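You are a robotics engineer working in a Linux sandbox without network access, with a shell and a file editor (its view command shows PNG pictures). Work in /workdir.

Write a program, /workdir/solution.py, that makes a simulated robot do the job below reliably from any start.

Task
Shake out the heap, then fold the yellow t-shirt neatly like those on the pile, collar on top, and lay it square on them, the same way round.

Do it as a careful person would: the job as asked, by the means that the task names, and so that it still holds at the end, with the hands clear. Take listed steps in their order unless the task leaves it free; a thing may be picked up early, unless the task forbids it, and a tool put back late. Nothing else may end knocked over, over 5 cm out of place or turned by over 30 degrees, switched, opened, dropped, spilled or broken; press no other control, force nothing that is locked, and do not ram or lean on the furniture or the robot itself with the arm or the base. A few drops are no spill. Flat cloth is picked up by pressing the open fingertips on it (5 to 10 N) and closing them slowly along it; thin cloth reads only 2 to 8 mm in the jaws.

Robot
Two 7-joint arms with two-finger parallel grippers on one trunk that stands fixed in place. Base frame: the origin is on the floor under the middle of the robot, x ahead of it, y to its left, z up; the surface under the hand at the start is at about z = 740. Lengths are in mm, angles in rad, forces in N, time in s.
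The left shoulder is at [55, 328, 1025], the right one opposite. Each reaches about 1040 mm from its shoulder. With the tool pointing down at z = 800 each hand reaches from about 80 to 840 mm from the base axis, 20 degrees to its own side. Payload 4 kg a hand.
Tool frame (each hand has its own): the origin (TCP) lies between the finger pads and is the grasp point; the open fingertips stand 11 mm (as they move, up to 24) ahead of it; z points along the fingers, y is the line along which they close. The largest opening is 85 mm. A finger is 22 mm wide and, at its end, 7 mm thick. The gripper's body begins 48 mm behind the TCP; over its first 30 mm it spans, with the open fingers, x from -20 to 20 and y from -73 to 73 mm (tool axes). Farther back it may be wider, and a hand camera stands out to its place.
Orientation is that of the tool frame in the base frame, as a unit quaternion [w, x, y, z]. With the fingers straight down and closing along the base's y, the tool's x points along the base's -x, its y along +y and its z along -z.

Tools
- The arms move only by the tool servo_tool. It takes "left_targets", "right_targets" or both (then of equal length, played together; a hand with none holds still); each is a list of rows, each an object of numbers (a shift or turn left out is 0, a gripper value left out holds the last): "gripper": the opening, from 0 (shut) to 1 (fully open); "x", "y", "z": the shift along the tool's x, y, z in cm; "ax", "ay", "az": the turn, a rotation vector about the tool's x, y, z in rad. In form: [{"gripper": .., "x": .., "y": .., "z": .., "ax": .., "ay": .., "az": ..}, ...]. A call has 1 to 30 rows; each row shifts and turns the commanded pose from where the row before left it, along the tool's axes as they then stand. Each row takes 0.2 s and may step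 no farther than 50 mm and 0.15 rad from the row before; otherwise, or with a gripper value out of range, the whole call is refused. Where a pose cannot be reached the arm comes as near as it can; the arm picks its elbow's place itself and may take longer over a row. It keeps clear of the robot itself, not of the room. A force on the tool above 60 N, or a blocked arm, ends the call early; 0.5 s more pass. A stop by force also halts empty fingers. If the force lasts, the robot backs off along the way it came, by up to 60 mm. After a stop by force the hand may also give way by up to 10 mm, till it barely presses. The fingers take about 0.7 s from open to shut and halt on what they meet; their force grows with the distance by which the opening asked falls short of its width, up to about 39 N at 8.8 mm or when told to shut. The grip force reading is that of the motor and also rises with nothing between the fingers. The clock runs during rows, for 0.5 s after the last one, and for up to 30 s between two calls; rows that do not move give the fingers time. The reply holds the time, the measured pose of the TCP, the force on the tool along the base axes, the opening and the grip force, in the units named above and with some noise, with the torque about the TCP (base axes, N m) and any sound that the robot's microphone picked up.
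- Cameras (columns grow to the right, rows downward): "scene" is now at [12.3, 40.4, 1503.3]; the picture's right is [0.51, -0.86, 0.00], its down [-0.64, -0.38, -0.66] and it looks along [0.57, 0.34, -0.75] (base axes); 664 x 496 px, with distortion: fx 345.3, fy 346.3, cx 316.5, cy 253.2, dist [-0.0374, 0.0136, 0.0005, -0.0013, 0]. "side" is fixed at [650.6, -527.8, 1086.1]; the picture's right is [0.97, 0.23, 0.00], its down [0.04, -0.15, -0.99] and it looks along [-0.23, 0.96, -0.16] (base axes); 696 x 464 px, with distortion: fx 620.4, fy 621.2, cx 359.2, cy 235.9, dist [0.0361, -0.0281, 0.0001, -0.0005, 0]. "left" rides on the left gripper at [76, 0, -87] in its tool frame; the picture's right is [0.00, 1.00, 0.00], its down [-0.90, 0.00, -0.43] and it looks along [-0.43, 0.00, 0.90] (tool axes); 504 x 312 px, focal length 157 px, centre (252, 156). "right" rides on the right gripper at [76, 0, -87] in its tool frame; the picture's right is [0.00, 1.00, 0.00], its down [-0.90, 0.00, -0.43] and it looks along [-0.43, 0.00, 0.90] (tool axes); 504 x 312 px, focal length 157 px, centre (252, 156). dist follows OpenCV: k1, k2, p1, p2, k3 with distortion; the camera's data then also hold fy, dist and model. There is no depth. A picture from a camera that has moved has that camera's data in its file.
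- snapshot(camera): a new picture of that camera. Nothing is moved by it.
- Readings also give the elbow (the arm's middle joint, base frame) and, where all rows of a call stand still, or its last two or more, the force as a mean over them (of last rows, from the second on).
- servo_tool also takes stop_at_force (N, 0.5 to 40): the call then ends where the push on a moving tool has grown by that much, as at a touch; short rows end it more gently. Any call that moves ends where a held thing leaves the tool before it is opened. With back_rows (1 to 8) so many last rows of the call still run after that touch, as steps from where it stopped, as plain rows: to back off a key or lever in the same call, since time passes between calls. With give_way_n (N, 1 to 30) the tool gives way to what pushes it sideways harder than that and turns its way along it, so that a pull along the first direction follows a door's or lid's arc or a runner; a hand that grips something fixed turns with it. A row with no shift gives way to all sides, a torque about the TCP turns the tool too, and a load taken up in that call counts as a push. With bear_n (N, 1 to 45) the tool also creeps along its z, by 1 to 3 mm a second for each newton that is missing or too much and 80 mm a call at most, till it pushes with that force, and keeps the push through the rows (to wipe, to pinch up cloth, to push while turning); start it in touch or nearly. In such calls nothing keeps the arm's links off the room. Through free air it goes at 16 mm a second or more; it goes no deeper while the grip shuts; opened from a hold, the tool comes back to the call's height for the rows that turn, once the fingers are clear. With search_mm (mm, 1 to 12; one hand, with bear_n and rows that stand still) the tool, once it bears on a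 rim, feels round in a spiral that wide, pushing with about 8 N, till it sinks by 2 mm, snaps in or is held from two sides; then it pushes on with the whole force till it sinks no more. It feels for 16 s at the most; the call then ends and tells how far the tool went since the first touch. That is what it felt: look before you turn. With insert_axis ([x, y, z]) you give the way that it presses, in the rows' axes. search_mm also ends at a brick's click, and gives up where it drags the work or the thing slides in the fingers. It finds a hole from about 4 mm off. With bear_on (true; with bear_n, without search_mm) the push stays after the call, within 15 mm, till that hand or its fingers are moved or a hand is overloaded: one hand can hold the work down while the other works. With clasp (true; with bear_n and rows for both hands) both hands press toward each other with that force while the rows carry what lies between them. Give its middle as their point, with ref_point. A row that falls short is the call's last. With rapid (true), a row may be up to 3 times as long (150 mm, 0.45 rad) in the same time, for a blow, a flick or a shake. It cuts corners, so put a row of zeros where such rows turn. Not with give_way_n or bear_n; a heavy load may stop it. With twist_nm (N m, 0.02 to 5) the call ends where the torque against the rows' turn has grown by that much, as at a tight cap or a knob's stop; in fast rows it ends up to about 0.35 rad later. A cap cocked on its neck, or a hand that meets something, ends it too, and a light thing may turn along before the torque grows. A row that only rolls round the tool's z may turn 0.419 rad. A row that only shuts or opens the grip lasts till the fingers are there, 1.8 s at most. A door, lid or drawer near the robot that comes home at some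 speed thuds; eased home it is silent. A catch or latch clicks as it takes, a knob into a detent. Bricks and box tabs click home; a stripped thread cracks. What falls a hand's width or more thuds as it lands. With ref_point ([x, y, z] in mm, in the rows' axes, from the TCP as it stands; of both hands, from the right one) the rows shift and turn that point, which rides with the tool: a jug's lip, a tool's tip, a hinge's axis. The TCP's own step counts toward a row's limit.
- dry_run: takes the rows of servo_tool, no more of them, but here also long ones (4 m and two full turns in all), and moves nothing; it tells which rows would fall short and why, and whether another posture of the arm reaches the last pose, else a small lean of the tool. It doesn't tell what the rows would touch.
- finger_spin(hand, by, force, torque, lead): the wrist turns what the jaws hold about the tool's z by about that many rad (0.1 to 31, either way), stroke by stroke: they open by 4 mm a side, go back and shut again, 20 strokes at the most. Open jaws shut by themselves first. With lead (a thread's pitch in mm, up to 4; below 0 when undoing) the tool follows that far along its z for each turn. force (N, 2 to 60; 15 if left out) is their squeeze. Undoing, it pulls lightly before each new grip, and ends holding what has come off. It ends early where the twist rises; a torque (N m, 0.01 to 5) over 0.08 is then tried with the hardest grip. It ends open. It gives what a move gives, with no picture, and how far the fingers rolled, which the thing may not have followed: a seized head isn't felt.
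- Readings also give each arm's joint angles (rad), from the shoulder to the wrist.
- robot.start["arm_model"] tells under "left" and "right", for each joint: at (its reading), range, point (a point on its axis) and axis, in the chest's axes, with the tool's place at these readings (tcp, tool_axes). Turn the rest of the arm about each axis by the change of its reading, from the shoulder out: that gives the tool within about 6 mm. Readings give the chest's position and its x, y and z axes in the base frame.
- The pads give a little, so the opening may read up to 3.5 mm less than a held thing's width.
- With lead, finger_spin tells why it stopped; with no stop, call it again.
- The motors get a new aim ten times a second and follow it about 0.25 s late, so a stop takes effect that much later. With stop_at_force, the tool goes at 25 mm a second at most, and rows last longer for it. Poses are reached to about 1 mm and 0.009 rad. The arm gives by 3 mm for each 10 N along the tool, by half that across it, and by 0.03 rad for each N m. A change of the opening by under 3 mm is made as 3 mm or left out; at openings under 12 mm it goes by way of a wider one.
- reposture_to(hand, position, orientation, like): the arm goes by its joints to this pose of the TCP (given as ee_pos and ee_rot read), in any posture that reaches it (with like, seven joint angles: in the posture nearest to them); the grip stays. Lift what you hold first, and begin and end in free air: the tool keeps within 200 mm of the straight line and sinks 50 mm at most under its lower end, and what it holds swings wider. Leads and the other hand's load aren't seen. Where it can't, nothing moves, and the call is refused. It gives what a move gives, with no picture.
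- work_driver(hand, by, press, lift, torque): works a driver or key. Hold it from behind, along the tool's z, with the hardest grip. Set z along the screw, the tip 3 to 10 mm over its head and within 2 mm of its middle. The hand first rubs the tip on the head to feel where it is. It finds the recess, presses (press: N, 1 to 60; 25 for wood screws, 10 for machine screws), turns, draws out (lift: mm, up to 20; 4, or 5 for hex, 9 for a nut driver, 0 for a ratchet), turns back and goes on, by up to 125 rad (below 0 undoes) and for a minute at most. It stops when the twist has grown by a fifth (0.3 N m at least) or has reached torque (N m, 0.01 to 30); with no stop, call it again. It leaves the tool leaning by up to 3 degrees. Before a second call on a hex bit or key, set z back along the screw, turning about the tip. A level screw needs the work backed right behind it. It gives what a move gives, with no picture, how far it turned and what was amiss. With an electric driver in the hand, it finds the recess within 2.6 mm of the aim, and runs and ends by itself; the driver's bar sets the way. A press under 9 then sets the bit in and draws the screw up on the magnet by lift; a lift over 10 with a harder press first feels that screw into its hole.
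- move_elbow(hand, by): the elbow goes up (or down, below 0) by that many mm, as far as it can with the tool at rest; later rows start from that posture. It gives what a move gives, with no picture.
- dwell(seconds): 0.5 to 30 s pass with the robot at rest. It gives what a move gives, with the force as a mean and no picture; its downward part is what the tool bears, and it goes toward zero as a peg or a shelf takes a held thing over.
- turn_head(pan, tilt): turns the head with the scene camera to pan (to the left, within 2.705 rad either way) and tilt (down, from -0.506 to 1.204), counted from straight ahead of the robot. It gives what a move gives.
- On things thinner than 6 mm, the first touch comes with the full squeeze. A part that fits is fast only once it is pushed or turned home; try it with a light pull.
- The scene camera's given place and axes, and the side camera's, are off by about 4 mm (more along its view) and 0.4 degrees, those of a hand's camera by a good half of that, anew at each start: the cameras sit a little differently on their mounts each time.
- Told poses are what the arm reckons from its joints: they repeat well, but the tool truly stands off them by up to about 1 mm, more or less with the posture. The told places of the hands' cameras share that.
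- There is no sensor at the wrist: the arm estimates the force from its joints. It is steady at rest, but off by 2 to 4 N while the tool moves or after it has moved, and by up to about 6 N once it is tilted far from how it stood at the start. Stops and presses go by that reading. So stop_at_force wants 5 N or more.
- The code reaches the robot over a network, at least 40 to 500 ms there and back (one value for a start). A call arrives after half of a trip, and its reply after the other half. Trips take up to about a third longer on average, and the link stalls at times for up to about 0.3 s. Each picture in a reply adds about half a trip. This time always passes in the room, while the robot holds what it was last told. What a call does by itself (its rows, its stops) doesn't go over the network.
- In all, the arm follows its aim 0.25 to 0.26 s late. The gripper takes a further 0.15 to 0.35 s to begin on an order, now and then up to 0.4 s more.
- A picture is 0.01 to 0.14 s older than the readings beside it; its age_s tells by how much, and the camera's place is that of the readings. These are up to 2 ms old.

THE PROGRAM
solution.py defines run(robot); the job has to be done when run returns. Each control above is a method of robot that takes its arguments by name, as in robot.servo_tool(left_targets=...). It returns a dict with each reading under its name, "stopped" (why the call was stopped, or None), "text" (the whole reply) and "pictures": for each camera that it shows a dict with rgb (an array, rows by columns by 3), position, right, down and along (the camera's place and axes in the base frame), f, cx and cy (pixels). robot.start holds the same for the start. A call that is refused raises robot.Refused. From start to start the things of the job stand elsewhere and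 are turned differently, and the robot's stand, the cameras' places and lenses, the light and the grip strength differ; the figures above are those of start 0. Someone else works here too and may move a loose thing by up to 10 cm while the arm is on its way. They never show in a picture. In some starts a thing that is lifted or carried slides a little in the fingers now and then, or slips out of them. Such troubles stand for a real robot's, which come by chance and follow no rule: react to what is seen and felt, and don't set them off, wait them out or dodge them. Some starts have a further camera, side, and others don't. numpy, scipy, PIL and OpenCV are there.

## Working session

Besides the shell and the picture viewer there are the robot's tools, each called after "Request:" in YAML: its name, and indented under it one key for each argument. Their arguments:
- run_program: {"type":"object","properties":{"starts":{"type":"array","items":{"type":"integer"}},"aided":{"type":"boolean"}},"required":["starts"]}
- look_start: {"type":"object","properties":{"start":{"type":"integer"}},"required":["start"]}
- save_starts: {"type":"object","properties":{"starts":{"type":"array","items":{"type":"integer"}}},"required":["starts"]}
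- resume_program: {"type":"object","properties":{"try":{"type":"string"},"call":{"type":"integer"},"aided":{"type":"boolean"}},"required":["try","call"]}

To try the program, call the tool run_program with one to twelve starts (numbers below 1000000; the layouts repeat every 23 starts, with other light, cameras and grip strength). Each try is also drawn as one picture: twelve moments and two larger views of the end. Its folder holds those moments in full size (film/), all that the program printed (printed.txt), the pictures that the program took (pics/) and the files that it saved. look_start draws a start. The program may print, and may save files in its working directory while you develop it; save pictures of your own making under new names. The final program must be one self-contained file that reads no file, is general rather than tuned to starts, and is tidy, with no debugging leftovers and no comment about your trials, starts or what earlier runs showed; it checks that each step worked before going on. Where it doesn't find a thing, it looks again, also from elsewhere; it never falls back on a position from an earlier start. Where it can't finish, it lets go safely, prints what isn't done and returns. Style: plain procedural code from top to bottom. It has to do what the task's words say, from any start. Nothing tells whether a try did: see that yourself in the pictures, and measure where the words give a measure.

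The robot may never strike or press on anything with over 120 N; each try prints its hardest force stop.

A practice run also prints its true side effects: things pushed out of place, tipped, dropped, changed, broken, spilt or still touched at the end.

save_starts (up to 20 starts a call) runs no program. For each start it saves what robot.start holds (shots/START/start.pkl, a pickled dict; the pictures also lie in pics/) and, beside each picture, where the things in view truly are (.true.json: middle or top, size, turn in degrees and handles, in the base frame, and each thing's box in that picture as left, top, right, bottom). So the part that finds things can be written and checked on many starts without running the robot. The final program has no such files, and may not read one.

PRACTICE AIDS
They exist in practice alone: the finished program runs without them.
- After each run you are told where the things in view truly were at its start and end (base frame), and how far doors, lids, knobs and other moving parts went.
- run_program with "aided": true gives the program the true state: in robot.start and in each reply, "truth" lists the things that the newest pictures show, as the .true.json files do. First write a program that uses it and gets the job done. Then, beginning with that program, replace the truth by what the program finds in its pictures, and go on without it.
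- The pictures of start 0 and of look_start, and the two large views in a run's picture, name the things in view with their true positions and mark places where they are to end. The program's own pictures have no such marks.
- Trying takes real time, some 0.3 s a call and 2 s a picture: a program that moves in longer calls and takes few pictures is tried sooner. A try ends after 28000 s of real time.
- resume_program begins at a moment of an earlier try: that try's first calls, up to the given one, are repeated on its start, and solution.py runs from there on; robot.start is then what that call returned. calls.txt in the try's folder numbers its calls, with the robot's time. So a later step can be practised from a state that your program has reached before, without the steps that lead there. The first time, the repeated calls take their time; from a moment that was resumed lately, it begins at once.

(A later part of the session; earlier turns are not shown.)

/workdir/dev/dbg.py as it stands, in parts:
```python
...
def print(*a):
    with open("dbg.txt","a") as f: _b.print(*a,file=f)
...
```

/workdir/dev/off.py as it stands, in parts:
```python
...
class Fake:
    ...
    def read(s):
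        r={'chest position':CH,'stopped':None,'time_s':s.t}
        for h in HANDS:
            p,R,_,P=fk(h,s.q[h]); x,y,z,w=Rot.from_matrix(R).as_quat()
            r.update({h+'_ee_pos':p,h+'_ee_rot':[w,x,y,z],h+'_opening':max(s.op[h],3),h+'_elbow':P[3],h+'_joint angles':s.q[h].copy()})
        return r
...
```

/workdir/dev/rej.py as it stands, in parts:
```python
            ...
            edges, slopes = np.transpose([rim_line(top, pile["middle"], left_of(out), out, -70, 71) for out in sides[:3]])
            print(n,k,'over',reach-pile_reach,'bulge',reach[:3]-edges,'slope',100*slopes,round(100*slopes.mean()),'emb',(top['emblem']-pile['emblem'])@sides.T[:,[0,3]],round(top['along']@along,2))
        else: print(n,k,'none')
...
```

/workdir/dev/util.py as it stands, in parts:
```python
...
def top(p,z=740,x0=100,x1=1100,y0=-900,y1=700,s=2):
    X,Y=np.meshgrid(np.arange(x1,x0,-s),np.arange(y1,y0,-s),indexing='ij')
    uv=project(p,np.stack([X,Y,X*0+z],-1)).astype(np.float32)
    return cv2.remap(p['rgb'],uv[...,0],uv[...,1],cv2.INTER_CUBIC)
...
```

```bash
cd /workdir/dev; timeout 550 python3 rej.py 045 128 131 133 135 136 137 141; for n in 127 128 129 130 131 132 133 134 135 136 137 141; do echo -n "$n: "; tail -n1 ../runs/045_start$n/calls.txt | cut -c1-80; done
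```

```text
128 135 over [ 2.  8. 13. 22.] bulge [1. 3. 2.] slope [ 1.  7. -4.] 1 emb [-11.  22.] 1.0
128 273 over [-4. -0.  9.  2.] bulge [0. 1. 1.] slope [-0.  3. -2.] 0 emb [-3.  2.] 1.0
131 180 over [ 9. -9. 10. 20.] bulge [2. 0. 2.] slope [-5.  2.  1.] -1 emb [25. 15.] 1.0
131 326 over [ 6. 12.  4.  8.] bulge [2. 5. 1.] slope [-2. 13. -2.] 3 emb [-1.  8.] 1.0
133 136 over [ 4. -2.  9. 22.] bulge [2. 1. 2.] slope [-6.  3. -4.] -2 emb [ 6. 23.] 1.0
133 275 over [-1. -5.  2. 11.] bulge [1. 0. 1.] slope [-2.  0.  1.] 0 emb [ 8. 24.] 1.0
135 154 over [ 8. 14. 14. 12.] bulge [2. 3. 2.] slope [-5.  7. -3.] 0 emb [-1. 12.] 1.0
135 290 over [-3.  6. -0. 13.] bulge [1. 1. 1.] slope [-3.  1.  1.] 0 emb [-13.  25.] 1.0
136 162 over [ 6.  7. 12. 17.] bulge [1. 2. 1.] slope [-3.  9.  3.] 3 emb [ 4. 16.] 1.0
136 298 over [-4. -2. 12. 11.] bulge [1. 1. 1.] slope [-1.  3.  5.] 2 emb [-7. 19.] 1.0
137 152 over [-2. -1. 14. -5.] bulge [1. 1. 2.] slope [-4.  0. -3.] -2 emb [ -2. -16.] 1.0
137 304 over [-3.  5. 10. -1.] bulge [1. 2. 2.] slope [-3.  7.  2.] 2 emb [-3. -0.] 1.0
141 136 over [ 4. 24.  0. 13.] bulge [ 1. 13.  2.] slope [-3. 23.  6.] 9 emb [-2. 16.] 1.0
141 274 over [ 0. -1.  9.  7.] bulge [2. 1. 1.] slope [-0.  2. -2.] 0 emb [10. 18.] 1.0
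127: 108 264.0 s servo_tool
128: 237 581.4 s servo_tool
129: 108 267.1 s servo_tool
130: 109 258.4 s servo_tool
131: 286 695.6 s servo_tool
132: 200 525.8 s servo_tool
133: 237 613.7 s servo_tool
134: 108 284.1 s servo_tool
135: 253 649.6 s servo_tool
136: 262 663.5 s servo_tool
137: 268 650.8 s servo_tool
141: 237 655.8 s servo_tool
```

View /workdir/dev/o.png

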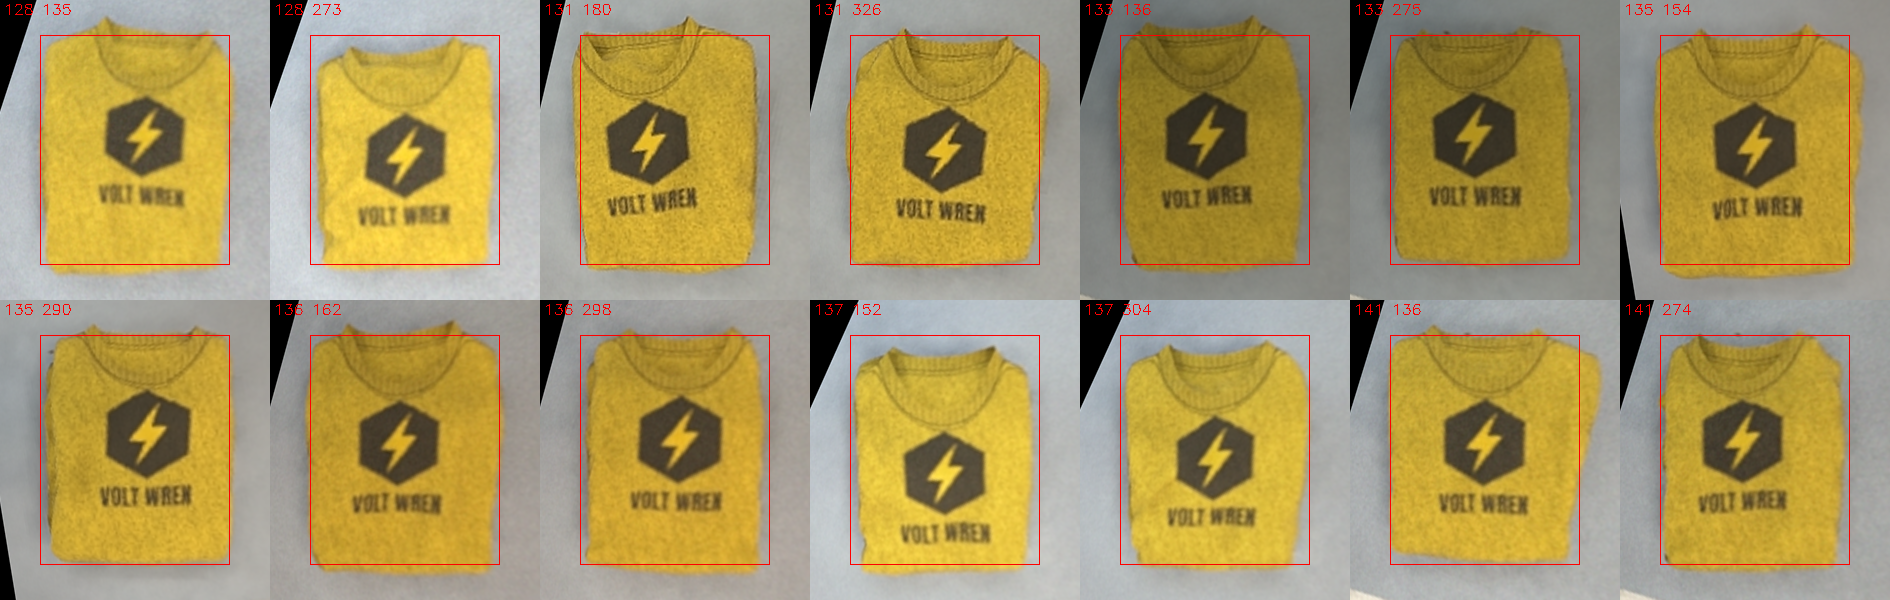

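Request:
run_program:
  starts: [161,162,163,164,165,166,167,168,169,170,171,172]

```text
start 161: the program ran to its end; ended at 269 s after 108 calls; force stops 0; side effects: none; picture: runs/046_start161/film.png
truly, at the start (base frame, mm): yellow t-shirt middle [628.0, 331.0, 772.0], its own corners (two of the hem, then the upper outer ends) [[628.0, 410.0, 741.0], [632.0, 337.0, 741.0], [527.0, 286.0, 741.0], [708.0, 382.0, 741.0]], the middle of its top edge [601.0, 248.0, 745.0], 20% lying open
truly, at the end (base frame, mm): yellow t-shirt middle [488.0, -446.0, 793.0], its own corners (two of the hem, then the upper outer ends) [[584.0, -398.0, 791.0], [578.0, -496.0, 795.0], [507.0, -418.0, 797.0], [559.0, -442.0, 798.0]], the middle of its top edge [602.0, -476.0, 783.0], 28% lying open; folded yellow t-shirt middle [501.0, -443.0, 771.0], turned -91.0 degrees; folded yellow t-shirt middle [511.0, -441.0, 750.0], turned -94.0 degrees
Done: the shirt lies folded on the pile.

start 162: the program ran to its end; ended at 706 s after 286 calls; force stops 0; side effects: none; picture: runs/046_start162/film.png
truly, at the start (base frame, mm): yellow t-shirt middle [614.0, 257.0, 772.0], its own corners (two of the hem, then the upper outer ends) [[620.0, 336.0, 741.0], [618.0, 263.0, 741.0], [509.0, 221.0, 741.0], [698.0, 300.0, 741.0]], the middle of its top edge [580.0, 177.0, 745.0], 21% lying open
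truly, at the end (base frame, mm): yellow t-shirt middle [386.0, -511.0, 793.0], its own corners (two of the hem, then the upper outer ends) [[483.0, -498.0, 789.0], [470.0, -584.0, 793.0], [419.0, -481.0, 805.0], [413.0, -562.0, 793.0]], the middle of its top edge [499.0, -549.0, 783.0], 28% lying open; folded yellow t-shirt middle [401.0, -510.0, 771.0], turned -103.0 degrees; folded yellow t-shirt middle [410.0, -510.0, 750.0], turned -106.0 degrees
Setback: the shirt does not lie neatly on the pile
Done: the shirt lies folded on the pile.

start 163: the program ran to its end; ended at 386 s after 163 calls; force stops 0; side effects: none; picture: runs/046_start163/film.png
truly, at the start (base frame, mm): yellow t-shirt middle [691.0, 346.0, 772.0], its own corners (two of the hem, then the upper outer ends) [[685.0, 425.0, 741.0], [695.0, 353.0, 741.0], [594.0, 294.0, 741.0], [767.0, 403.0, 741.0]], the middle of its top edge [671.0, 262.0, 745.0], 20% lying open
truly, at the end (base frame, mm): yellow t-shirt middle [572.0, -462.0, 793.0], its own corners (two of the hem, then the upper outer ends) [[669.0, -447.0, 783.0], [644.0, -518.0, 786.0], [574.0, -522.0, 790.0], [632.0, -482.0, 795.0]], the middle of its top edge [692.0, -467.0, 783.0], 28% lying open; folded yellow t-shirt middle [592.0, -463.0, 771.0], turned -96.0 degrees; folded yellow t-shirt middle [602.0, -465.0, 750.0], turned -98.0 degrees
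Done: the shirt lies folded on the pile.

start 164: the program ran to its end; ended at 613 s after 251 calls; force stops 0; side effects: none; picture: runs/046_start164/film.png
truly, at the start (base frame, mm): yellow t-shirt middle [593.0, 250.0, 772.0], its own corners (two of the hem, then the upper outer ends) [[611.0, 327.0, 741.0], [598.0, 255.0, 741.0], [485.0, 230.0, 741.0], [682.0, 281.0, 741.0]], the middle of its top edge [548.0, 175.0, 745.0], 21% lying open
truly, at the end (base frame, mm): yellow t-shirt middle [408.0, -475.0, 794.0], its own corners (two of the hem, then the upper outer ends) [[479.0, -423.0, 791.0], [510.0, -497.0, 784.0], [444.0, -457.0, 807.0], [434.0, -422.0, 798.0]], the middle of its top edge [522.0, -441.0, 776.0], 28% lying open; folded yellow t-shirt middle [409.0, -477.0, 771.0], turned -73.0 degrees; folded yellow t-shirt middle [418.0, -466.0, 750.0], turned -76.0 degrees
Setback: the shirt does not lie neatly on the pile
Done: the shirt lies folded on the pile.

start 165: the program ran to its end; ended at 263 s after 108 calls; force stops 0; side effects: none; picture: runs/046_start165/film.png
truly, at the start (base frame, mm): yellow t-shirt middle [671.0, 347.0, 772.0], its own corners (two of the hem, then the upper outer ends) [[670.0, 426.0, 741.0], [675.0, 353.0, 741.0], [570.0, 302.0, 741.0], [750.0, 399.0, 741.0]], the middle of its top edge [645.0, 264.0, 745.0], 21% lying open
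truly, at the end (base frame, mm): yellow t-shirt middle [440.0, -464.0, 793.0], its own corners (two of the hem, then the upper outer ends) [[511.0, -398.0, 783.0], [563.0, -484.0, 789.0], [486.0, -423.0, 790.0], [476.0, -472.0, 789.0]], the middle of its top edge [551.0, -409.0, 783.0], 29% lying open; folded yellow t-shirt middle [458.0, -463.0, 771.0], turned -71.0 degrees; folded yellow t-shirt middle [467.0, -453.0, 750.0], turned -74.0 degrees
Done: the shirt lies folded on the pile.

start 166: the program ran to its end; ended at 268 s after 108 calls; force stops 0; side effects: none; picture: runs/046_start166/film.png
truly, at the start (base frame, mm): yellow t-shirt middle [621.0, 262.0, 772.0], its own corners (two of the hem, then the upper outer ends) [[611.0, 340.0, 741.0], [624.0, 269.0, 741.0], [525.0, 206.0, 741.0], [694.0, 321.0, 741.0]], the middle of its top edge [603.0, 177.0, 745.0], 20% lying open
truly, at the end (base frame, mm): yellow t-shirt middle [392.0, -508.0, 793.0], its own corners (two of the hem, then the upper outer ends) [[490.0, -480.0, 786.0], [455.0, -569.0, 785.0], [423.0, -511.0, 800.0], [423.0, -549.0, 791.0]], the middle of its top edge [513.0, -538.0, 783.0], 30% lying open; folded yellow t-shirt middle [412.0, -510.0, 771.0], turned -104.0 degrees; folded yellow t-shirt middle [421.0, -511.0, 750.0], turned -107.0 degrees
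Done: the shirt lies folded on the pile.

start 167: the program ran to its end; ended at 316 s after 108 calls; force stops 0; side effects: none; picture: runs/046_start167/film.png
truly, at the start (base frame, mm): yellow t-shirt middle [676.0, 380.0, 772.0], its own corners (two of the hem, then the upper outer ends) [[683.0, 459.0, 741.0], [680.0, 386.0, 741.0], [571.0, 346.0, 741.0], [760.0, 422.0, 741.0]], the middle of its top edge [641.0, 300.0, 745.0], 21% lying open
truly, at the end (base frame, mm): yellow t-shirt middle [493.0, -445.0, 793.0], its own corners (two of the hem, then the upper outer ends) [[588.0, -451.0, 793.0], [549.0, -511.0, 785.0], [533.0, -498.0, 803.0], [543.0, -445.0, 795.0]], the middle of its top edge [609.0, -492.0, 784.0], 30% lying open; folded yellow t-shirt middle [503.0, -451.0, 771.0], turned -115.0 degrees; folded yellow t-shirt middle [512.0, -447.0, 750.0], turned -118.0 degrees
Done: the shirt lies folded on the pile.

start 168: the program ran to its end; ended at 324 s after 125 calls; force stops 0; side effects: none; picture: runs/046_start168/film.png
truly, at the start (base frame, mm): yellow t-shirt middle [614.0, 305.0, 772.0], its own corners (two of the hem, then the upper outer ends) [[642.0, 379.0, 741.0], [620.0, 309.0, 741.0], [504.0, 299.0, 741.0], [707.0, 324.0, 741.0]], the middle of its top edge [560.0, 237.0, 745.0], 20% lying open
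truly, at the end (base frame, mm): yellow t-shirt middle [444.0, -446.0, 793.0], its own corners (two of the hem, then the upper outer ends) [[536.0, -387.0, 785.0], [539.0, -476.0, 786.0], [495.0, -421.0, 800.0], [496.0, -450.0, 793.0]], the middle of its top edge [563.0, -433.0, 783.0], 28% lying open; folded yellow t-shirt middle [453.0, -445.0, 771.0], turned -86.0 degrees; folded yellow t-shirt middle [465.0, -439.0, 750.0], turned -88.0 degrees
Done: the shirt lies folded on the pile.

start 169: the program ran to its end; ended at 350 s after 122 calls; force stops 0; side effects: none; picture: runs/046_start169/film.png
truly, at the start (base frame, mm): yellow t-shirt middle [659.0, 253.0, 772.0], its own corners (two of the hem, then the upper outer ends) [[678.0, 330.0, 741.0], [664.0, 259.0, 741.0], [550.0, 235.0, 741.0], [749.0, 283.0, 741.0]], the middle of its top edge [613.0, 180.0, 745.0], 21% lying open
truly, at the end (base frame, mm): yellow t-shirt middle [466.0, -493.0, 793.0], its own corners (two of the hem, then the upper outer ends) [[587.0, -480.0, 792.0], [543.0, -581.0, 785.0], [481.0, -476.0, 800.0], [528.0, -512.0, 794.0]], the middle of its top edge [569.0, -538.0, 783.0], 27% lying open; folded yellow t-shirt middle [480.0, -497.0, 771.0], turned -109.0 degrees; folded yellow t-shirt middle [490.0, -495.0, 750.0], turned -112.0 degrees
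Done: the shirt lies folded on the pile.

start 170: the program ran to its end; ended at 1284 s after 520 calls; force stops 0; side effects: none; picture: runs/046_start170/film.png
truly, at the start (base frame, mm): yellow t-shirt middle [585.0, 441.0, 772.0], its own corners (two of the hem, then the upper outer ends) [[555.0, 515.0, 741.0], [586.0, 449.0, 741.0], [508.0, 362.0, 741.0], [639.0, 518.0, 741.0]], the middle of its top edge [591.0, 355.0, 745.0], 20% lying open
truly, at the end (base frame, mm): yellow t-shirt middle [431.0, -360.0, 793.0], its own corners (two of the hem, then the upper outer ends) [[501.0, -320.0, 783.0], [520.0, -431.0, 783.0], [469.0, -319.0, 798.0], [452.0, -389.0, 789.0]], the middle of its top edge [560.0, -345.0, 783.0], 30% lying open; folded yellow t-shirt middle [447.0, -364.0, 771.0], turned -85.0 degrees; folded yellow t-shirt middle [461.0, -347.0, 750.0], turned -85.0 degrees
Setback: the shirt does not lie neatly on the pile
Setback: the shirt does not lie neatly on the pile
Done: the shirt lies folded on the pile.

start 171: the program ran to its end; ended at 298 s after 108 calls; force stops 0; side effects: none; picture: runs/046_start171/film.png
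truly, at the start (base frame, mm): yellow t-shirt middle [658.0, 287.0, 772.0], its own corners (two of the hem, then the upper outer ends) [[681.0, 363.0, 741.0], [663.0, 292.0, 741.0], [548.0, 275.0, 741.0], [749.0, 312.0, 741.0]], the middle of its top edge [607.0, 216.0, 745.0], 20% lying open
truly, at the end (base frame, mm): yellow t-shirt middle [544.0, -520.0, 794.0], its own corners (two of the hem, then the upper outer ends) [[634.0, -488.0, 783.0], [632.0, -542.0, 785.0], [575.0, -491.0, 795.0], [589.0, -523.0, 805.0]], the middle of its top edge [662.0, -502.0, 783.0], 27% lying open; folded yellow t-shirt middle [564.0, -521.0, 771.0], turned -80.0 degrees; folded yellow t-shirt middle [575.0, -509.0, 750.0], turned -83.0 degrees
Done: the shirt lies folded on the pile.

start 172: the program ran to its end; ended at 264 s after 109 calls; force stops 0; side effects: none; picture: runs/046_start172/film.png
truly, at the start (base frame, mm): yellow t-shirt middle [680.0, 273.0, 772.0], its own corners (two of the hem, then the upper outer ends) [[685.0, 352.0, 741.0], [684.0, 279.0, 741.0], [576.0, 236.0, 741.0], [763.0, 318.0, 741.0]], the middle of its top edge [647.0, 193.0, 745.0], 20% lying open
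truly, at the end (base frame, mm): yellow t-shirt middle [466.0, -483.0, 793.0], its own corners (two of the hem, then the upper outer ends) [[576.0, -438.0, 792.0], [549.0, -525.0, 788.0], [495.0, -469.0, 799.0], [513.0, -503.0, 795.0]], the middle of its top edge [584.0, -486.0, 783.0], 27% lying open; folded yellow t-shirt middle [481.0, -490.0, 771.0], turned -96.0 degrees; folded yellow t-shirt middle [491.0, -492.0, 750.0], turned -99.0 degrees
Done: the shirt lies folded on the pile.
```

```bash
cd /workdir/dev; timeout 500 python3 val.py 046; cd ../runs; ls 046_start170; grep -il "slip\|left the tool\|thud\|leaves" 046_start*/*.txt 045_start*/*.txt; cat 046_start*/printed.txt | sort | uniq -c; awk '{$1="";$2="";print}' 046_start*/calls.txt | sort | uniq -c | sort -rn | head
```

```text
161 edges L R crease collar [-5. 13.  7. -9.] size [  5. -10.] turn -2 fill 0.91 emb -7 [] Done: th
162 edges L R crease collar [-10.  12.   5.  -4.] size [-3. -7.] turn -4 fill 0.93 emb -4 ['Setback: the shirt does not lie neatly on the pi'] Done: th
163 edges L R crease collar [ 3. -3. 13. -5.] size [-3.  1.] turn 3 fill 0.94 emb 11 [] Done: th
164 edges L R crease collar [-2.  3. -6. 13.] size [-3.  0.] turn -1 fill 0.93 emb 1 ['Setback: the shirt does not lie neatly on the pi'] Done: th
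165 edges L R crease collar [15.  5. 15.  3.] size [17.  1.] turn 7 fill 0.9 emb 17 [] Done: th
166 edges L R crease collar [ 2.  6. 16. -3.] size [5. 6.] turn 1 fill 0.94 emb 2 [] Done: th
167 edges L R crease collar [7. 2. 6. 4.] size [4. 5.] turn 2 fill 0.94 emb 1 [] Done: th
168 edges L R crease collar [-2.  3.  4.  6.] size [-2.  2.] turn 3 fill 0.94 emb -3 [] Done: th
169 edges L R crease collar [-5.  9.  6. -9.] size [  0. -10.] turn -3 fill 0.92 emb 0 [] Done: th
170 edges L R crease collar [ 7. 16. 10.  9.] size [15. 12.] turn -2 fill 0.91 emb 11 ['Setback: the shirt does not lie neatly on the pi', 'Setback: the shirt does not lie neatly on the pi'] Done: th
171 edges L R crease collar [-2. -8. 10. -8.] size [-13.  -3.] turn 0 fill 0.94 emb 7 [] Done: th
172 edges L R crease collar [ 5. -3.  9. -4.] size [-2. -3.] turn 4 fill 0.93 emb 12 [] Done: th
calls.txt
film
film.png
pics
printed.txt
solution.py
     12 Done: the shirt lies folded on the pile.
      4 Setback: the shirt does not lie neatly on the pile
   1293   s servo_tool
    431   s snapshot
    302   s reposture_to
     86   s turn_head
      4   s move_elbow
```

View /workdir/dev/o.png

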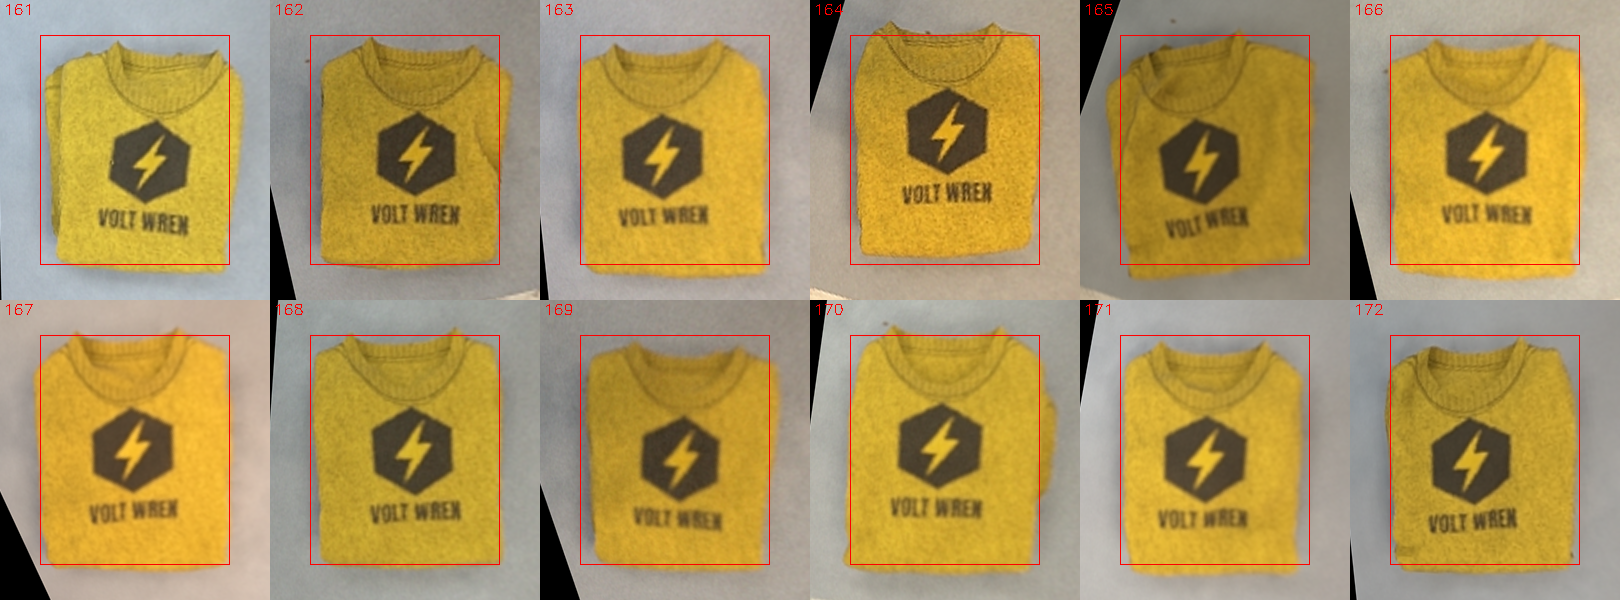

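```bash
cd /workdir/dev; timeout 550 python3 rej.py 046 161 162 163 164 165 166 167 168 169 170 171 172; sed -n 363,575p src.py
```

```text
161 136 over [ 1. 16.  7.  1.] bulge [4. 5. 2.] slope [-6. 11.  5.] 3 emb [-14.  -0.] 1.0
162 136 over [-4. 18.  4.  5.] bulge [0. 4. 2.] slope [-0. 10.  8.] 6 emb [-10.   3.] 1.0
162 325 over [-4. 14.  7.  3.] bulge [1. 7. 1.] slope [ 0. 12. -1.] 4 emb [-10.   4.] 1.0
163 193 over [ 6.  0. 14.  1.] bulge [2. 1. 2.] slope [-5.  1.  4.] 0 emb [12.  4.] 1.0
164 135 over [14.  8. 11. 21.] bulge [4. 2. 2.] slope [-3.  0.  2.] 0 emb [ 0. 23.] 1.0
164 288 over [-1.  5. -3. 15.] bulge [1. 2. 1.] slope [-3.  8. -3.] 1 emb [-2. 25.] 1.0
165 135 over [15.  6. 17.  5.] bulge [5. 2. 7.] slope [-12.   5. -14.] -7 emb [14. -4.] 0.99
166 137 over [ 5.  8. 16.  4.] bulge [1. 1. 1.] slope [-4.  6.  3.] 2 emb [-2.  6.] 1.0
167 138 over [10.  4.  8. 11.] bulge [3. 1. 1.] slope [-6.  3.  3.] 0 emb [2. 9.] 1.0
168 157 over [ 2.  3.  4. 10.] bulge [3. 1. 1.] slope [-6.  2.  1.] -1 emb [-6.  8.] 1.0
169 152 over [ 0. 11. 10. -1.] bulge [2. 5. 1.] slope [-5. 14.  5.] 4 emb [-4. -1.] 1.0
170 135 over [ 5.  3. -1. 20.] bulge [1. 2. 1.] slope [5. 6. 2.] 4 emb [ 4. 25.] 1.0
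170 348 over [ 6. -6. 19.  9.] bulge [4. 1. 5.] slope [-10.  -0.  -9.] -6 emb [ 8. 12.] 1.0
170 547 over [-5.  2. -3. -7.] bulge [0. 3. 2.] slope [1. 8. 7.] 5 emb [-5. -3.] 1.0
170 564 over [ 6. 18. 11.  9.] bulge [4. 3. 1.] slope [ 6. 12.  2.] 7 emb [ 3. 11.] 1.0
171 135 over [-0. -4. 11. -0.] bulge [0. 2. 1.] slope [ 1.  4. -2.] 1 emb [9. 1.] 1.0
172 137 over [7. 1. 9. 3.] bulge [3. 1. 1.] slope [-7.  1. -2.] -3 emb [12. -1.] 1.0
# ---------------------------------------------------------------- seeing

def pixels_of(picture, points):
    ray = points - np.asarray(picture["position"])
    depth = np.maximum(ray @ np.asarray(picture["along"]), 1e-3)
    x, y = ray @ np.asarray(picture["right"]) / depth, ray @ np.asarray(picture["down"]) / depth
    if picture.get("dist") is not None:
        k1, k2, p1, p2, k3 = picture["dist"]
        r = np.minimum(x * x + y * y, 3)
        scale = 1 + k1 * r + k2 * r ** 2 + k3 * r ** 3
        x, y = x * scale + 2 * p1 * x * y + p2 * (r + 2 * x * x), y * scale + p1 * (r + 2 * y * y) + 2 * p2 * x * y
    return picture["f"] * x + picture["cx"], picture.get("fy", picture["f"]) * y + picture["cy"]


def take(robot, camera):
    picture = dict(robot.snapshot(camera=camera)["pictures"][camera])
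    picture["rgb"] = np.ascontiguousarray(picture["rgb"][:FINGER_ROW] if camera in HANDS else picture["rgb"])
    return picture


def top_view(pictures, height):
    """The pictures laid on a level plane, each cell from the nearest camera that sees it."""
    points = np.dstack([GRID, np.full(GRID.shape[:2], room["table"] + height)])
    colours, nearest = np.zeros(points.shape, np.float32), np.full(GRID.shape[:2], np.inf)
    for picture in pictures:
        col, row = (np.clip(a, -9, 9999).astype(np.float32) for a in pixels_of(picture, points))
        rows, cols = picture["rgb"].shape[:2]
        distance = np.linalg.norm(points - picture["position"], axis=2)
        better = (col > 1) & (col < cols - 2) & (row > 1) & (row < rows - 2) & (distance < nearest)
        colours[better] = cv2.remap(picture["rgb"].astype(np.float32), col - 0.5, row - 0.5, cv2.INTER_LINEAR)[better]
        nearest[better] = distance[better]
    return colours


def yellow_in(colours):
    colours = cv2.GaussianBlur(colours, (0, 0), 0.8)
    red, green, blue = np.moveaxis(colours, 2, 0)
    yellow = (np.minimum(red, green) - blue > 0.15 * (red + green + blue + 15)) & (red > 0.85 * green)
    return ndimage.binary_opening(yellow, iterations=2)


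def patches_in(colours, within=True):
    """The yellow patches, largest first, with their cells, outline and the dark print that they enclose."""
    yellow, red = yellow_in(colours) & within, colours[..., 0]
    labels, _ = ndimage.label(ndimage.binary_fill_holes(ndimage.binary_closing(yellow, iterations=2)))
    patches = []
    for label in np.flatnonzero(np.bincount(labels.ravel())[1:] * CELL ** 2 > 2500) + 1:
        mask = labels == label
        rim = max(cv2.findContours(mask.astype(np.uint8), cv2.RETR_EXTERNAL, cv2.CHAIN_APPROX_NONE)[0], key=len)[:, 0]
        cells, dark = GRID[mask], ~yellow | (red < 0.55 * np.median(red[mask]))
        patches.append({"mask": mask, "cells": cells, "outline": GRID[rim[:, 1], rim[:, 0]], "print": mask & dark,
                        "area": len(cells) * CELL ** 2, "middle": cells.mean(0)})
    return sorted(patches, key=lambda patch: -patch["area"])


def covered(patch, points):
    """The share of points that lie on the patch."""
    index = np.round((points.reshape(-1, 2) - GRID[0, 0]) / CELL).astype(int)
    index = np.clip(index, 0, np.array(GRID.shape[:2]) - 1)
    return patch["mask"][index[:, 0], index[:, 1]].mean()


def emblem_of(patch):
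    """Middle of the emblem on the chest, or None where it doesn't show."""
    solid = ndimage.binary_opening(ndimage.binary_fill_holes(ndimage.binary_closing(patch["print"])), iterations=9)
    return GRID[solid].mean(0) if solid.sum() * CELL ** 2 > 1200 else None


def lettering_side(colours, patch, emblem):
    """The way from the emblem to the dark lettering under it."""
    red = colours[..., 0]
    dark = np.maximum(1 - red / np.maximum(ndimage.grey_closing(red, size=9), 1) - 0.15, 0)
    distance = np.linalg.norm(GRID - emblem, axis=2)
    ring = (distance > 50) & (distance < 78) & ndimage.binary_erosion(patch["mask"], iterations=4)
    return unit(dark[ring] ** 2 @ (GRID[ring] - emblem))


def box_of(patch, along):
    """The rectangle round a patch, with its length the given way."""
    axes = np.array([along, left_of(along)])
    low, high = np.percentile(patch["cells"] @ axes.T, [0.2, 99.8], axis=0)
    length, width = high - low + CELL
    return {"middle": (low + high) / 2 @ axes, "along": along, "length": length, "width": width,
            "fill": patch["area"] / (length * width)}


def look_down(robot, spots, height=370.0):
    """Pictures from the hand cameras, each held over its spot."""
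    ways = {}
    for hand, (x, y) in spots.items():
        point = above([np.clip(x, 330, 650), min(y + SIDE[hand] * CAMERA_OUT, 360)], height - CAMERA_BACK)
        ways[hand] = [(point, pointing_down(-SIDE[hand] * PI / 2))]
    move(robot, ways)
    return [take(robot, hand) for hand in spots]


def shirt_in(pictures, height=4.0):
    """The largest yellow patch beside the pile; None if it is too small to be the shirt."""
    pile = room["pile"]
    corners = np.array([pile["middle"] + a * (pile["length"] / 2 + 25) * pile["along"]
                        + b * (pile["width"] / 2 + 25) * left_of(pile["along"]) for a in (-1, 1) for b in (-1, 1)])
    free = (GRID[..., 0] > room["edge"] - 30).astype(np.uint8)
    for picture in pictures:
        eye = np.asarray(picture["position"])
        stretch = (eye[2] - room["table"]) / (eye[2] - room["table"] - pile["height"])
        shadow = (np.vstack([corners, eye[:2] + stretch * (corners - eye[:2])]) - GRID[0, 0]) / CELL
        cv2.fillConvexPoly(free, cv2.convexHull(shadow[:, ::-1].astype(np.int32)), 0)
    patches = patches_in(top_view(pictures, height), free > 0)
    return patches[0] if patches and patches[0]["area"] > HEM_WIDTH * SHIRT_LENGTH / 9 else None


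def seen(thing, name):
    if not thing:
        raise Setback(f"the {name} is not to be seen")
    return thing


def look_round(robot, find, height):
    """Turn the head from side to side till find sees its thing; returns that and the picture."""
    for pan in (0.0, 0.5, -0.5):
        now.update(robot.turn_head(pan=pan, tilt=HEAD_TILT))
        picture = take(robot, "scene")
        thing = find([picture], height)
        if thing:
            break
    if pan:
        now.update(robot.turn_head(pan=0.0, tilt=HEAD_TILT))
    return thing, picture


def survey(robot, around, height=4.0, also=()):
    """The shirt as both hand cameras see it from above the given points."""
    x, y = (np.min(around, axis=0) + np.max(around, axis=0)) / 2
    y = np.clip(y, -300, 174)
    pictures = look_down(robot, {hand: (x, y + 110 * SIDE[hand]) for hand in HANDS})
    return seen(shirt_in(pictures + list(also), height), "shirt")


def table_edge(colours):
    """x of the table's near edge: where its even, pale top ends."""
    profile = np.median(colours[:, np.abs(GRID[0, :, 1] + 50) < 150], axis=1).min(axis=1)
    xs = GRID[:, 0, 0]
    off = (profile < 0.7 * np.median(profile[(xs > 420) & (xs < 520)])) & (xs < 450)
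    return xs[off].max() if off.any() else xs[0]


def pile_in(pictures, height):
    """The full rectangle with the emblem on it, with its box along to the collar; None if there is none."""
    colours = top_view(pictures, height)
    for patch in patches_in(colours):
        emblem = emblem_of(patch)
        if emblem is not None and 25000 < patch["area"] < 70000:
            turn = np.radians(cv2.minAreaRect(patch["outline"].astype(np.float32))[2])
            down = lettering_side(colours, patch, emblem)
            box = box_of(patch, min((heading(turn + k * PI / 2) for k in range(4)), key=lambda axis: axis @ down))
            if box["fill"] > 0.82:
                return dict(patch, emblem=emblem, **box)
    return None


def measure_pile(robot, spot, height):
    """The pile as the right hand's camera sees it from above; its rounded edges lie a little under its top."""
    pile = pile_in(look_down(robot, {"right": spot + [0, 30]}), height - 11)
    return pile and dict(pile, height=height)


def find_pile(robot):
    """Find the pile with the head camera, feel its height and measure it."""
    spot = seen(look_round(robot, pile_in, 30.0)[0], "pile")["middle"]
    seen(note_pile(robot, spot, height_at(robot, spot, 100) - room["table"]), "pile")


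def note_pile(robot, spot, height):
    """Measure the pile and choose the place to work beside it; tells whether the pile was there."""
    pile = measure_pile(robot, spot, height)
    if pile:
        room["pile"] = pile
        room["middle"] = np.array([max(510.0, room["edge"] + 255), np.clip(pile["middle"][1] + 420, 50, 80)])
    return bool(pile)


def find_shirt(robot):
    """Look over the table with the head camera, then at the shirt from above; also notes a pile that was moved."""
    park(robot)
    rough, overview = look_round(robot, shirt_in, 15.0)
    pile = pile_in([overview], 30.0)
    if pile and 25 < np.linalg.norm(pile["middle"] - room["pile"]["middle"]) < 150:
        note_pile(robot, pile["middle"], room["pile"]["height"])
    return survey(robot, seen(rough, "shirt")["outline"], also=[overview])


# ---------------------------------------------------------------- getting ready

def ready_arms(robot):
    """Bring the hands apart and away from the wall, and the arms into their easy posture."""
    inward = [400, min(tip("left")[1], 330) - 80, 1060]
    move(robot, {"left": [(inward,)], "right": [([400, -330, 1060], pointing_down(PI / 2))]})
    settle_arm(robot, "left", np.array([440.0, 240.0, 1050.0]))
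    settle_arm(robot, "right", PARKING["right"])


def learn_table(robot):
    """Find the table's near edge, and feel its height at a free place."""
    now.update(robot.turn_head(pan=0.0, tilt=HEAD_TILT))
    colours = top_view([take(robot, "scene")], 0.0)
    room["edge"] = table_edge(colours)
    clearance = ndimage.distance_transform_edt(~yellow_in(colours)) * CELL
    free = GRID[(clearance > 130) & (GRID[..., 0] > room["edge"] + 100)]
    room["table"] = height_at(robot, free[np.argmin(np.linalg.norm(free - [450, -150], axis=1))], 20)
    park(robot)


# ---------------------------------------------------------------- shaking out
```

View /workdir/dev/o.png

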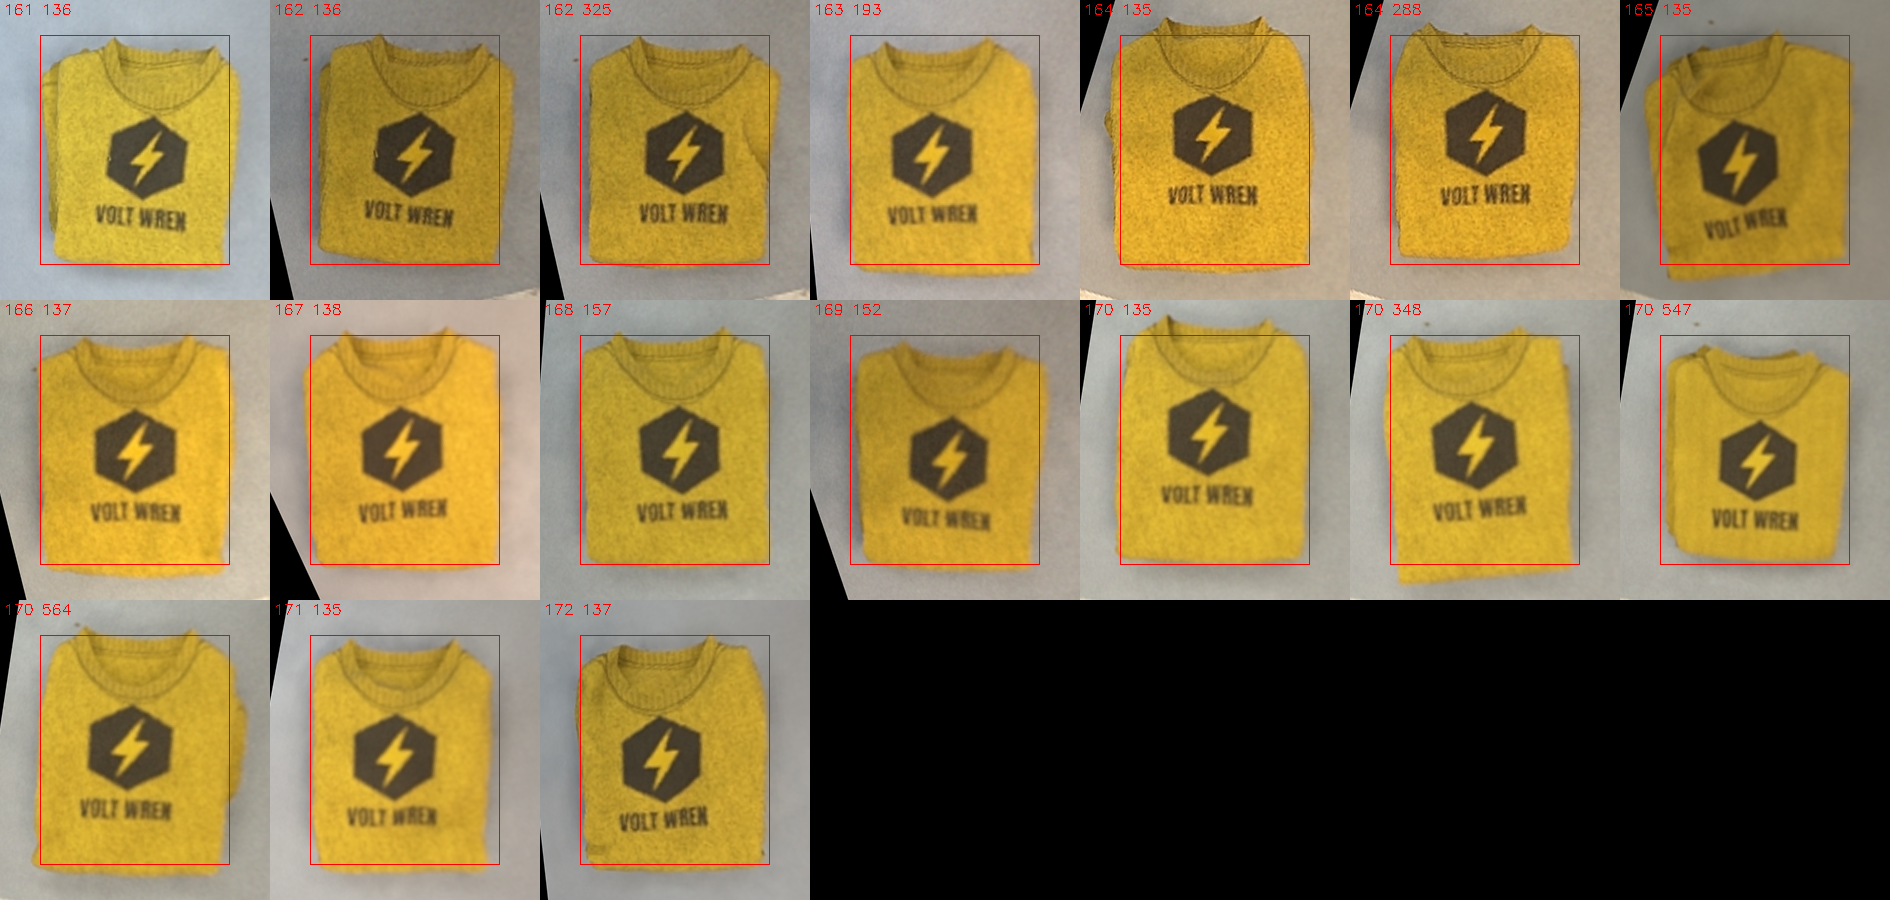

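```bash
cd /workdir/dev; cmp src.py ../solution.py && cp src.py src_046.py; grep -n -A16 "^def rim_line" src.py; grep -n -A8 "^def frame_points" src.py
python3 - <<'E'
s=open('rej.py').read()
s=s.replace("            print(n,k,'over'","""            rim=top['outline'].astype(np.float32); hull=cv2.convexHull(rim)
            sel=rim[(rim-top['middle'])@along<top['length']/2-40]
            notch=max(cv2.pointPolygonTest(hull,(float(x),float(y)),True) for x,y in sel)
            print(n,k,'notch %.1f'%notch,'over'""")
open('rej2.py','w').write(s)
E
(timeout 560 python3 rej2.py 046 161 162 163 164 165 166 167 168 169 170 171 172 > r46.txt &
timeout 560 python3 rej2.py 045 127 128 129 130 131 132 133 134 135 136 137 141 > r45.txt & wait); cat r46.txt r45.txt
```

```text
595:def rim_line(patch, origin, along, out, first, last):
596-    """Offset and slope of the patch's edge on the out side, between two distances along."""
597-    u, v = ((patch["cells"] - origin) @ np.array([along, out]).T).T
598-    marks = np.array([(at, v[np.abs(u - at) < 3].max(initial=-999)) for at in np.arange(first, last, 8.0)])
599-    i, j = np.triu_indices(len(marks), len(marks) // 3)
600-    slope = np.median((marks[j, 1] - marks[i, 1]) / (marks[j, 0] - marks[i, 0]))
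601-    return np.median(marks[:, 1] - slope * marks[:, 0]), slope
602-
603-
604-def edge_point(patch, near, inward):
605-    """Where the patch's edge crosses the line through near, which leads into the cloth the given way."""
606-    return near - rim_line(patch, near, left_of(inward), -inward, -12, 13)[0] * inward
607-
608-
609-def hem_of(patch):
610-    """Middle of the hem, the way from it to the collar and a point by each corner; None unless it lies open."""
611-    best, hem = 0.965, None
756:def frame_points(shirt, frame):
757-    """The shirt's cells as distances from its middle line and from its hem."""
758-    return ((shirt["cells"] - frame["origin"]) @ np.array([left_of(frame["up"]), frame["up"]]).T).T
759-
760-
761-def middle_line(shirt, origin, up, first, last):
762-    """The frame midway between the shirt's sides, as they run between two distances from the hem."""
763-    (far, far_slope), (near, near_slope) = (rim_line(shirt, origin, up, s * left_of(up), first, last) for s in (1, -1))
764-    return {"origin": origin + (far - near) / 2 * left_of(up),
161 136 notch 4.1 over [ 1. 16.  7.  1.] bulge [4. 5. 2.] slope [-6. 11.  5.] 3 emb [-14.  -0.] 1.0
162 136 notch 3.3 over [-4. 18.  4.  5.] bulge [0. 4. 2.] slope [-0. 10.  8.] 6 emb [-10.   3.] 1.0
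162 325 notch 5.4 over [-4. 14.  7.  3.] bulge [1. 7. 1.] slope [ 0. 12. -1.] 4 emb [-10.   4.] 1.0
163 193 notch 4.1 over [ 6.  0. 14.  1.] bulge [2. 1. 2.] slope [-5.  1.  4.] 0 emb [12.  4.] 1.0
164 135 notch 7.0 over [14.  8. 11. 21.] bulge [4. 2. 2.] slope [-3.  0.  2.] 0 emb [ 0. 23.] 1.0
164 288 notch 3.8 over [-1.  5. -3. 15.] bulge [1. 2. 1.] slope [-3.  8. -3.] 1 emb [-2. 25.] 1.0
165 135 notch 4.8 over [15.  6. 17.  5.] bulge [5. 2. 7.] slope [-12.   5. -14.] -7 emb [14. -4.] 0.99
166 137 notch 4.1 over [ 5.  8. 16.  4.] bulge [1. 1. 1.] slope [-4.  6.  3.] 2 emb [-2.  6.] 1.0
167 138 notch 3.3 over [10.  4.  8. 11.] bulge [3. 1. 1.] slope [-6.  3.  3.] 0 emb [2. 9.] 1.0
168 157 notch 4.7 over [ 2.  3.  4. 10.] bulge [3. 1. 1.] slope [-6.  2.  1.] -1 emb [-6.  8.] 1.0
169 152 notch 3.8 over [ 0. 11. 10. -1.] bulge [2. 5. 1.] slope [-5. 14.  5.] 4 emb [-4. -1.] 1.0
170 135 notch 4.0 over [ 5.  3. -1. 20.] bulge [1. 2. 1.] slope [5. 6. 2.] 4 emb [ 4. 25.] 1.0
170 348 notch 4.0 over [ 6. -6. 19.  9.] bulge [4. 1. 5.] slope [-10.  -0.  -9.] -6 emb [ 8. 12.] 1.0
170 547 notch 2.5 over [-5.  2. -3. -7.] bulge [0. 3. 2.] slope [1. 8. 7.] 5 emb [-5. -3.] 1.0
170 564 notch 8.1 over [ 6. 18. 11.  9.] bulge [4. 3. 1.] slope [ 6. 12.  2.] 7 emb [ 3. 11.] 1.0
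171 135 notch 5.4 over [-0. -4. 11. -0.] bulge [0. 2. 1.] slope [ 1.  4. -2.] 1 emb [9. 1.] 1.0
172 137 notch 4.8 over [7. 1. 9. 3.] bulge [3. 1. 1.] slope [-7.  1. -2.] -3 emb [12. -1.] 1.0
127 135 notch 4.9 over [-1.  9. 12.  2.] bulge [0. 3. 1.] slope [ 1. 10. -1.] 3 emb [-1.  3.] 1.0
128 135 notch 3.7 over [ 2.  8. 13. 22.] bulge [1. 3. 2.] slope [ 1.  7. -4.] 1 emb [-11.  22.] 1.0
128 273 notch 4.2 over [-4. -0.  9.  2.] bulge [0. 1. 1.] slope [-0.  3. -2.] 0 emb [-3.  2.] 1.0
129 136 notch 4.2 over [ 6.  5. 10. 13.] bulge [1. 3. 1.] slope [-1.  9.  1.] 3 emb [-4. 12.] 1.0
130 137 notch 5.0 over [-2.  8. 14. -2.] bulge [1. 3. 2.] slope [-1.  7. -3.] 1 emb [ 4. -5.] 1.0
131 180 notch 3.5 over [ 9. -9. 10. 20.] bulge [2. 0. 2.] slope [-5.  2.  1.] -1 emb [25. 15.] 1.0
131 326 notch 5.7 over [ 6. 12.  4.  8.] bulge [2. 5. 1.] slope [-2. 13. -2.] 3 emb [-1.  8.] 1.0
132 236 notch 3.4 over [ 2. -1.  1. 10.] bulge [3. 3. 1.] slope [-7.  7. -1.] 0 emb [ 8. 22.] 1.0
133 136 notch 4.0 over [ 4. -2.  9. 22.] bulge [2. 1. 2.] slope [-6.  3. -4.] -2 emb [ 6. 23.] 1.0
133 275 notch 3.1 over [-1. -5.  2. 11.] bulge [1. 0. 1.] slope [-2.  0.  1.] 0 emb [ 8. 24.] 1.0
134 136 notch 5.6 over [-4. 12.  1. 11.] bulge [0. 3. 1.] slope [-0.  7.  4.] 4 emb [-13.  14.] 1.0
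135 154 notch 5.6 over [ 8. 14. 14. 12.] bulge [2. 3. 2.] slope [-5.  7. -3.] 0 emb [-1. 12.] 1.0
135 290 notch 2.9 over [-3.  6. -0. 13.] bulge [1. 1. 1.] slope [-3.  1.  1.] 0 emb [-13.  25.] 1.0
136 162 notch 4.8 over [ 6.  7. 12. 17.] bulge [1. 2. 1.] slope [-3.  9.  3.] 3 emb [ 4. 16.] 1.0
136 298 notch 4.5 over [-4. -2. 12. 11.] bulge [1. 1. 1.] slope [-1.  3.  5.] 2 emb [-7. 19.] 1.0
137 152 notch 5.7 over [-2. -1. 14. -5.] bulge [1. 1. 2.] slope [-4.  0. -3.] -2 emb [ -2. -16.] 1.0
137 304 notch 3.4 over [-3.  5. 10. -1.] bulge [1. 2. 2.] slope [-3.  7.  2.] 2 emb [-3. -0.] 1.0
141 136 notch 5.7 over [ 4. 24.  0. 13.] bulge [ 1. 13.  2.] slope [-3. 23.  6.] 9 emb [-2. 16.] 1.0
141 274 notch 6.9 over [ 0. -1.  9.  7.] bulge [2. 1. 1.] slope [-0.  2. -2.] 0 emb [10. 18.] 1.0
```

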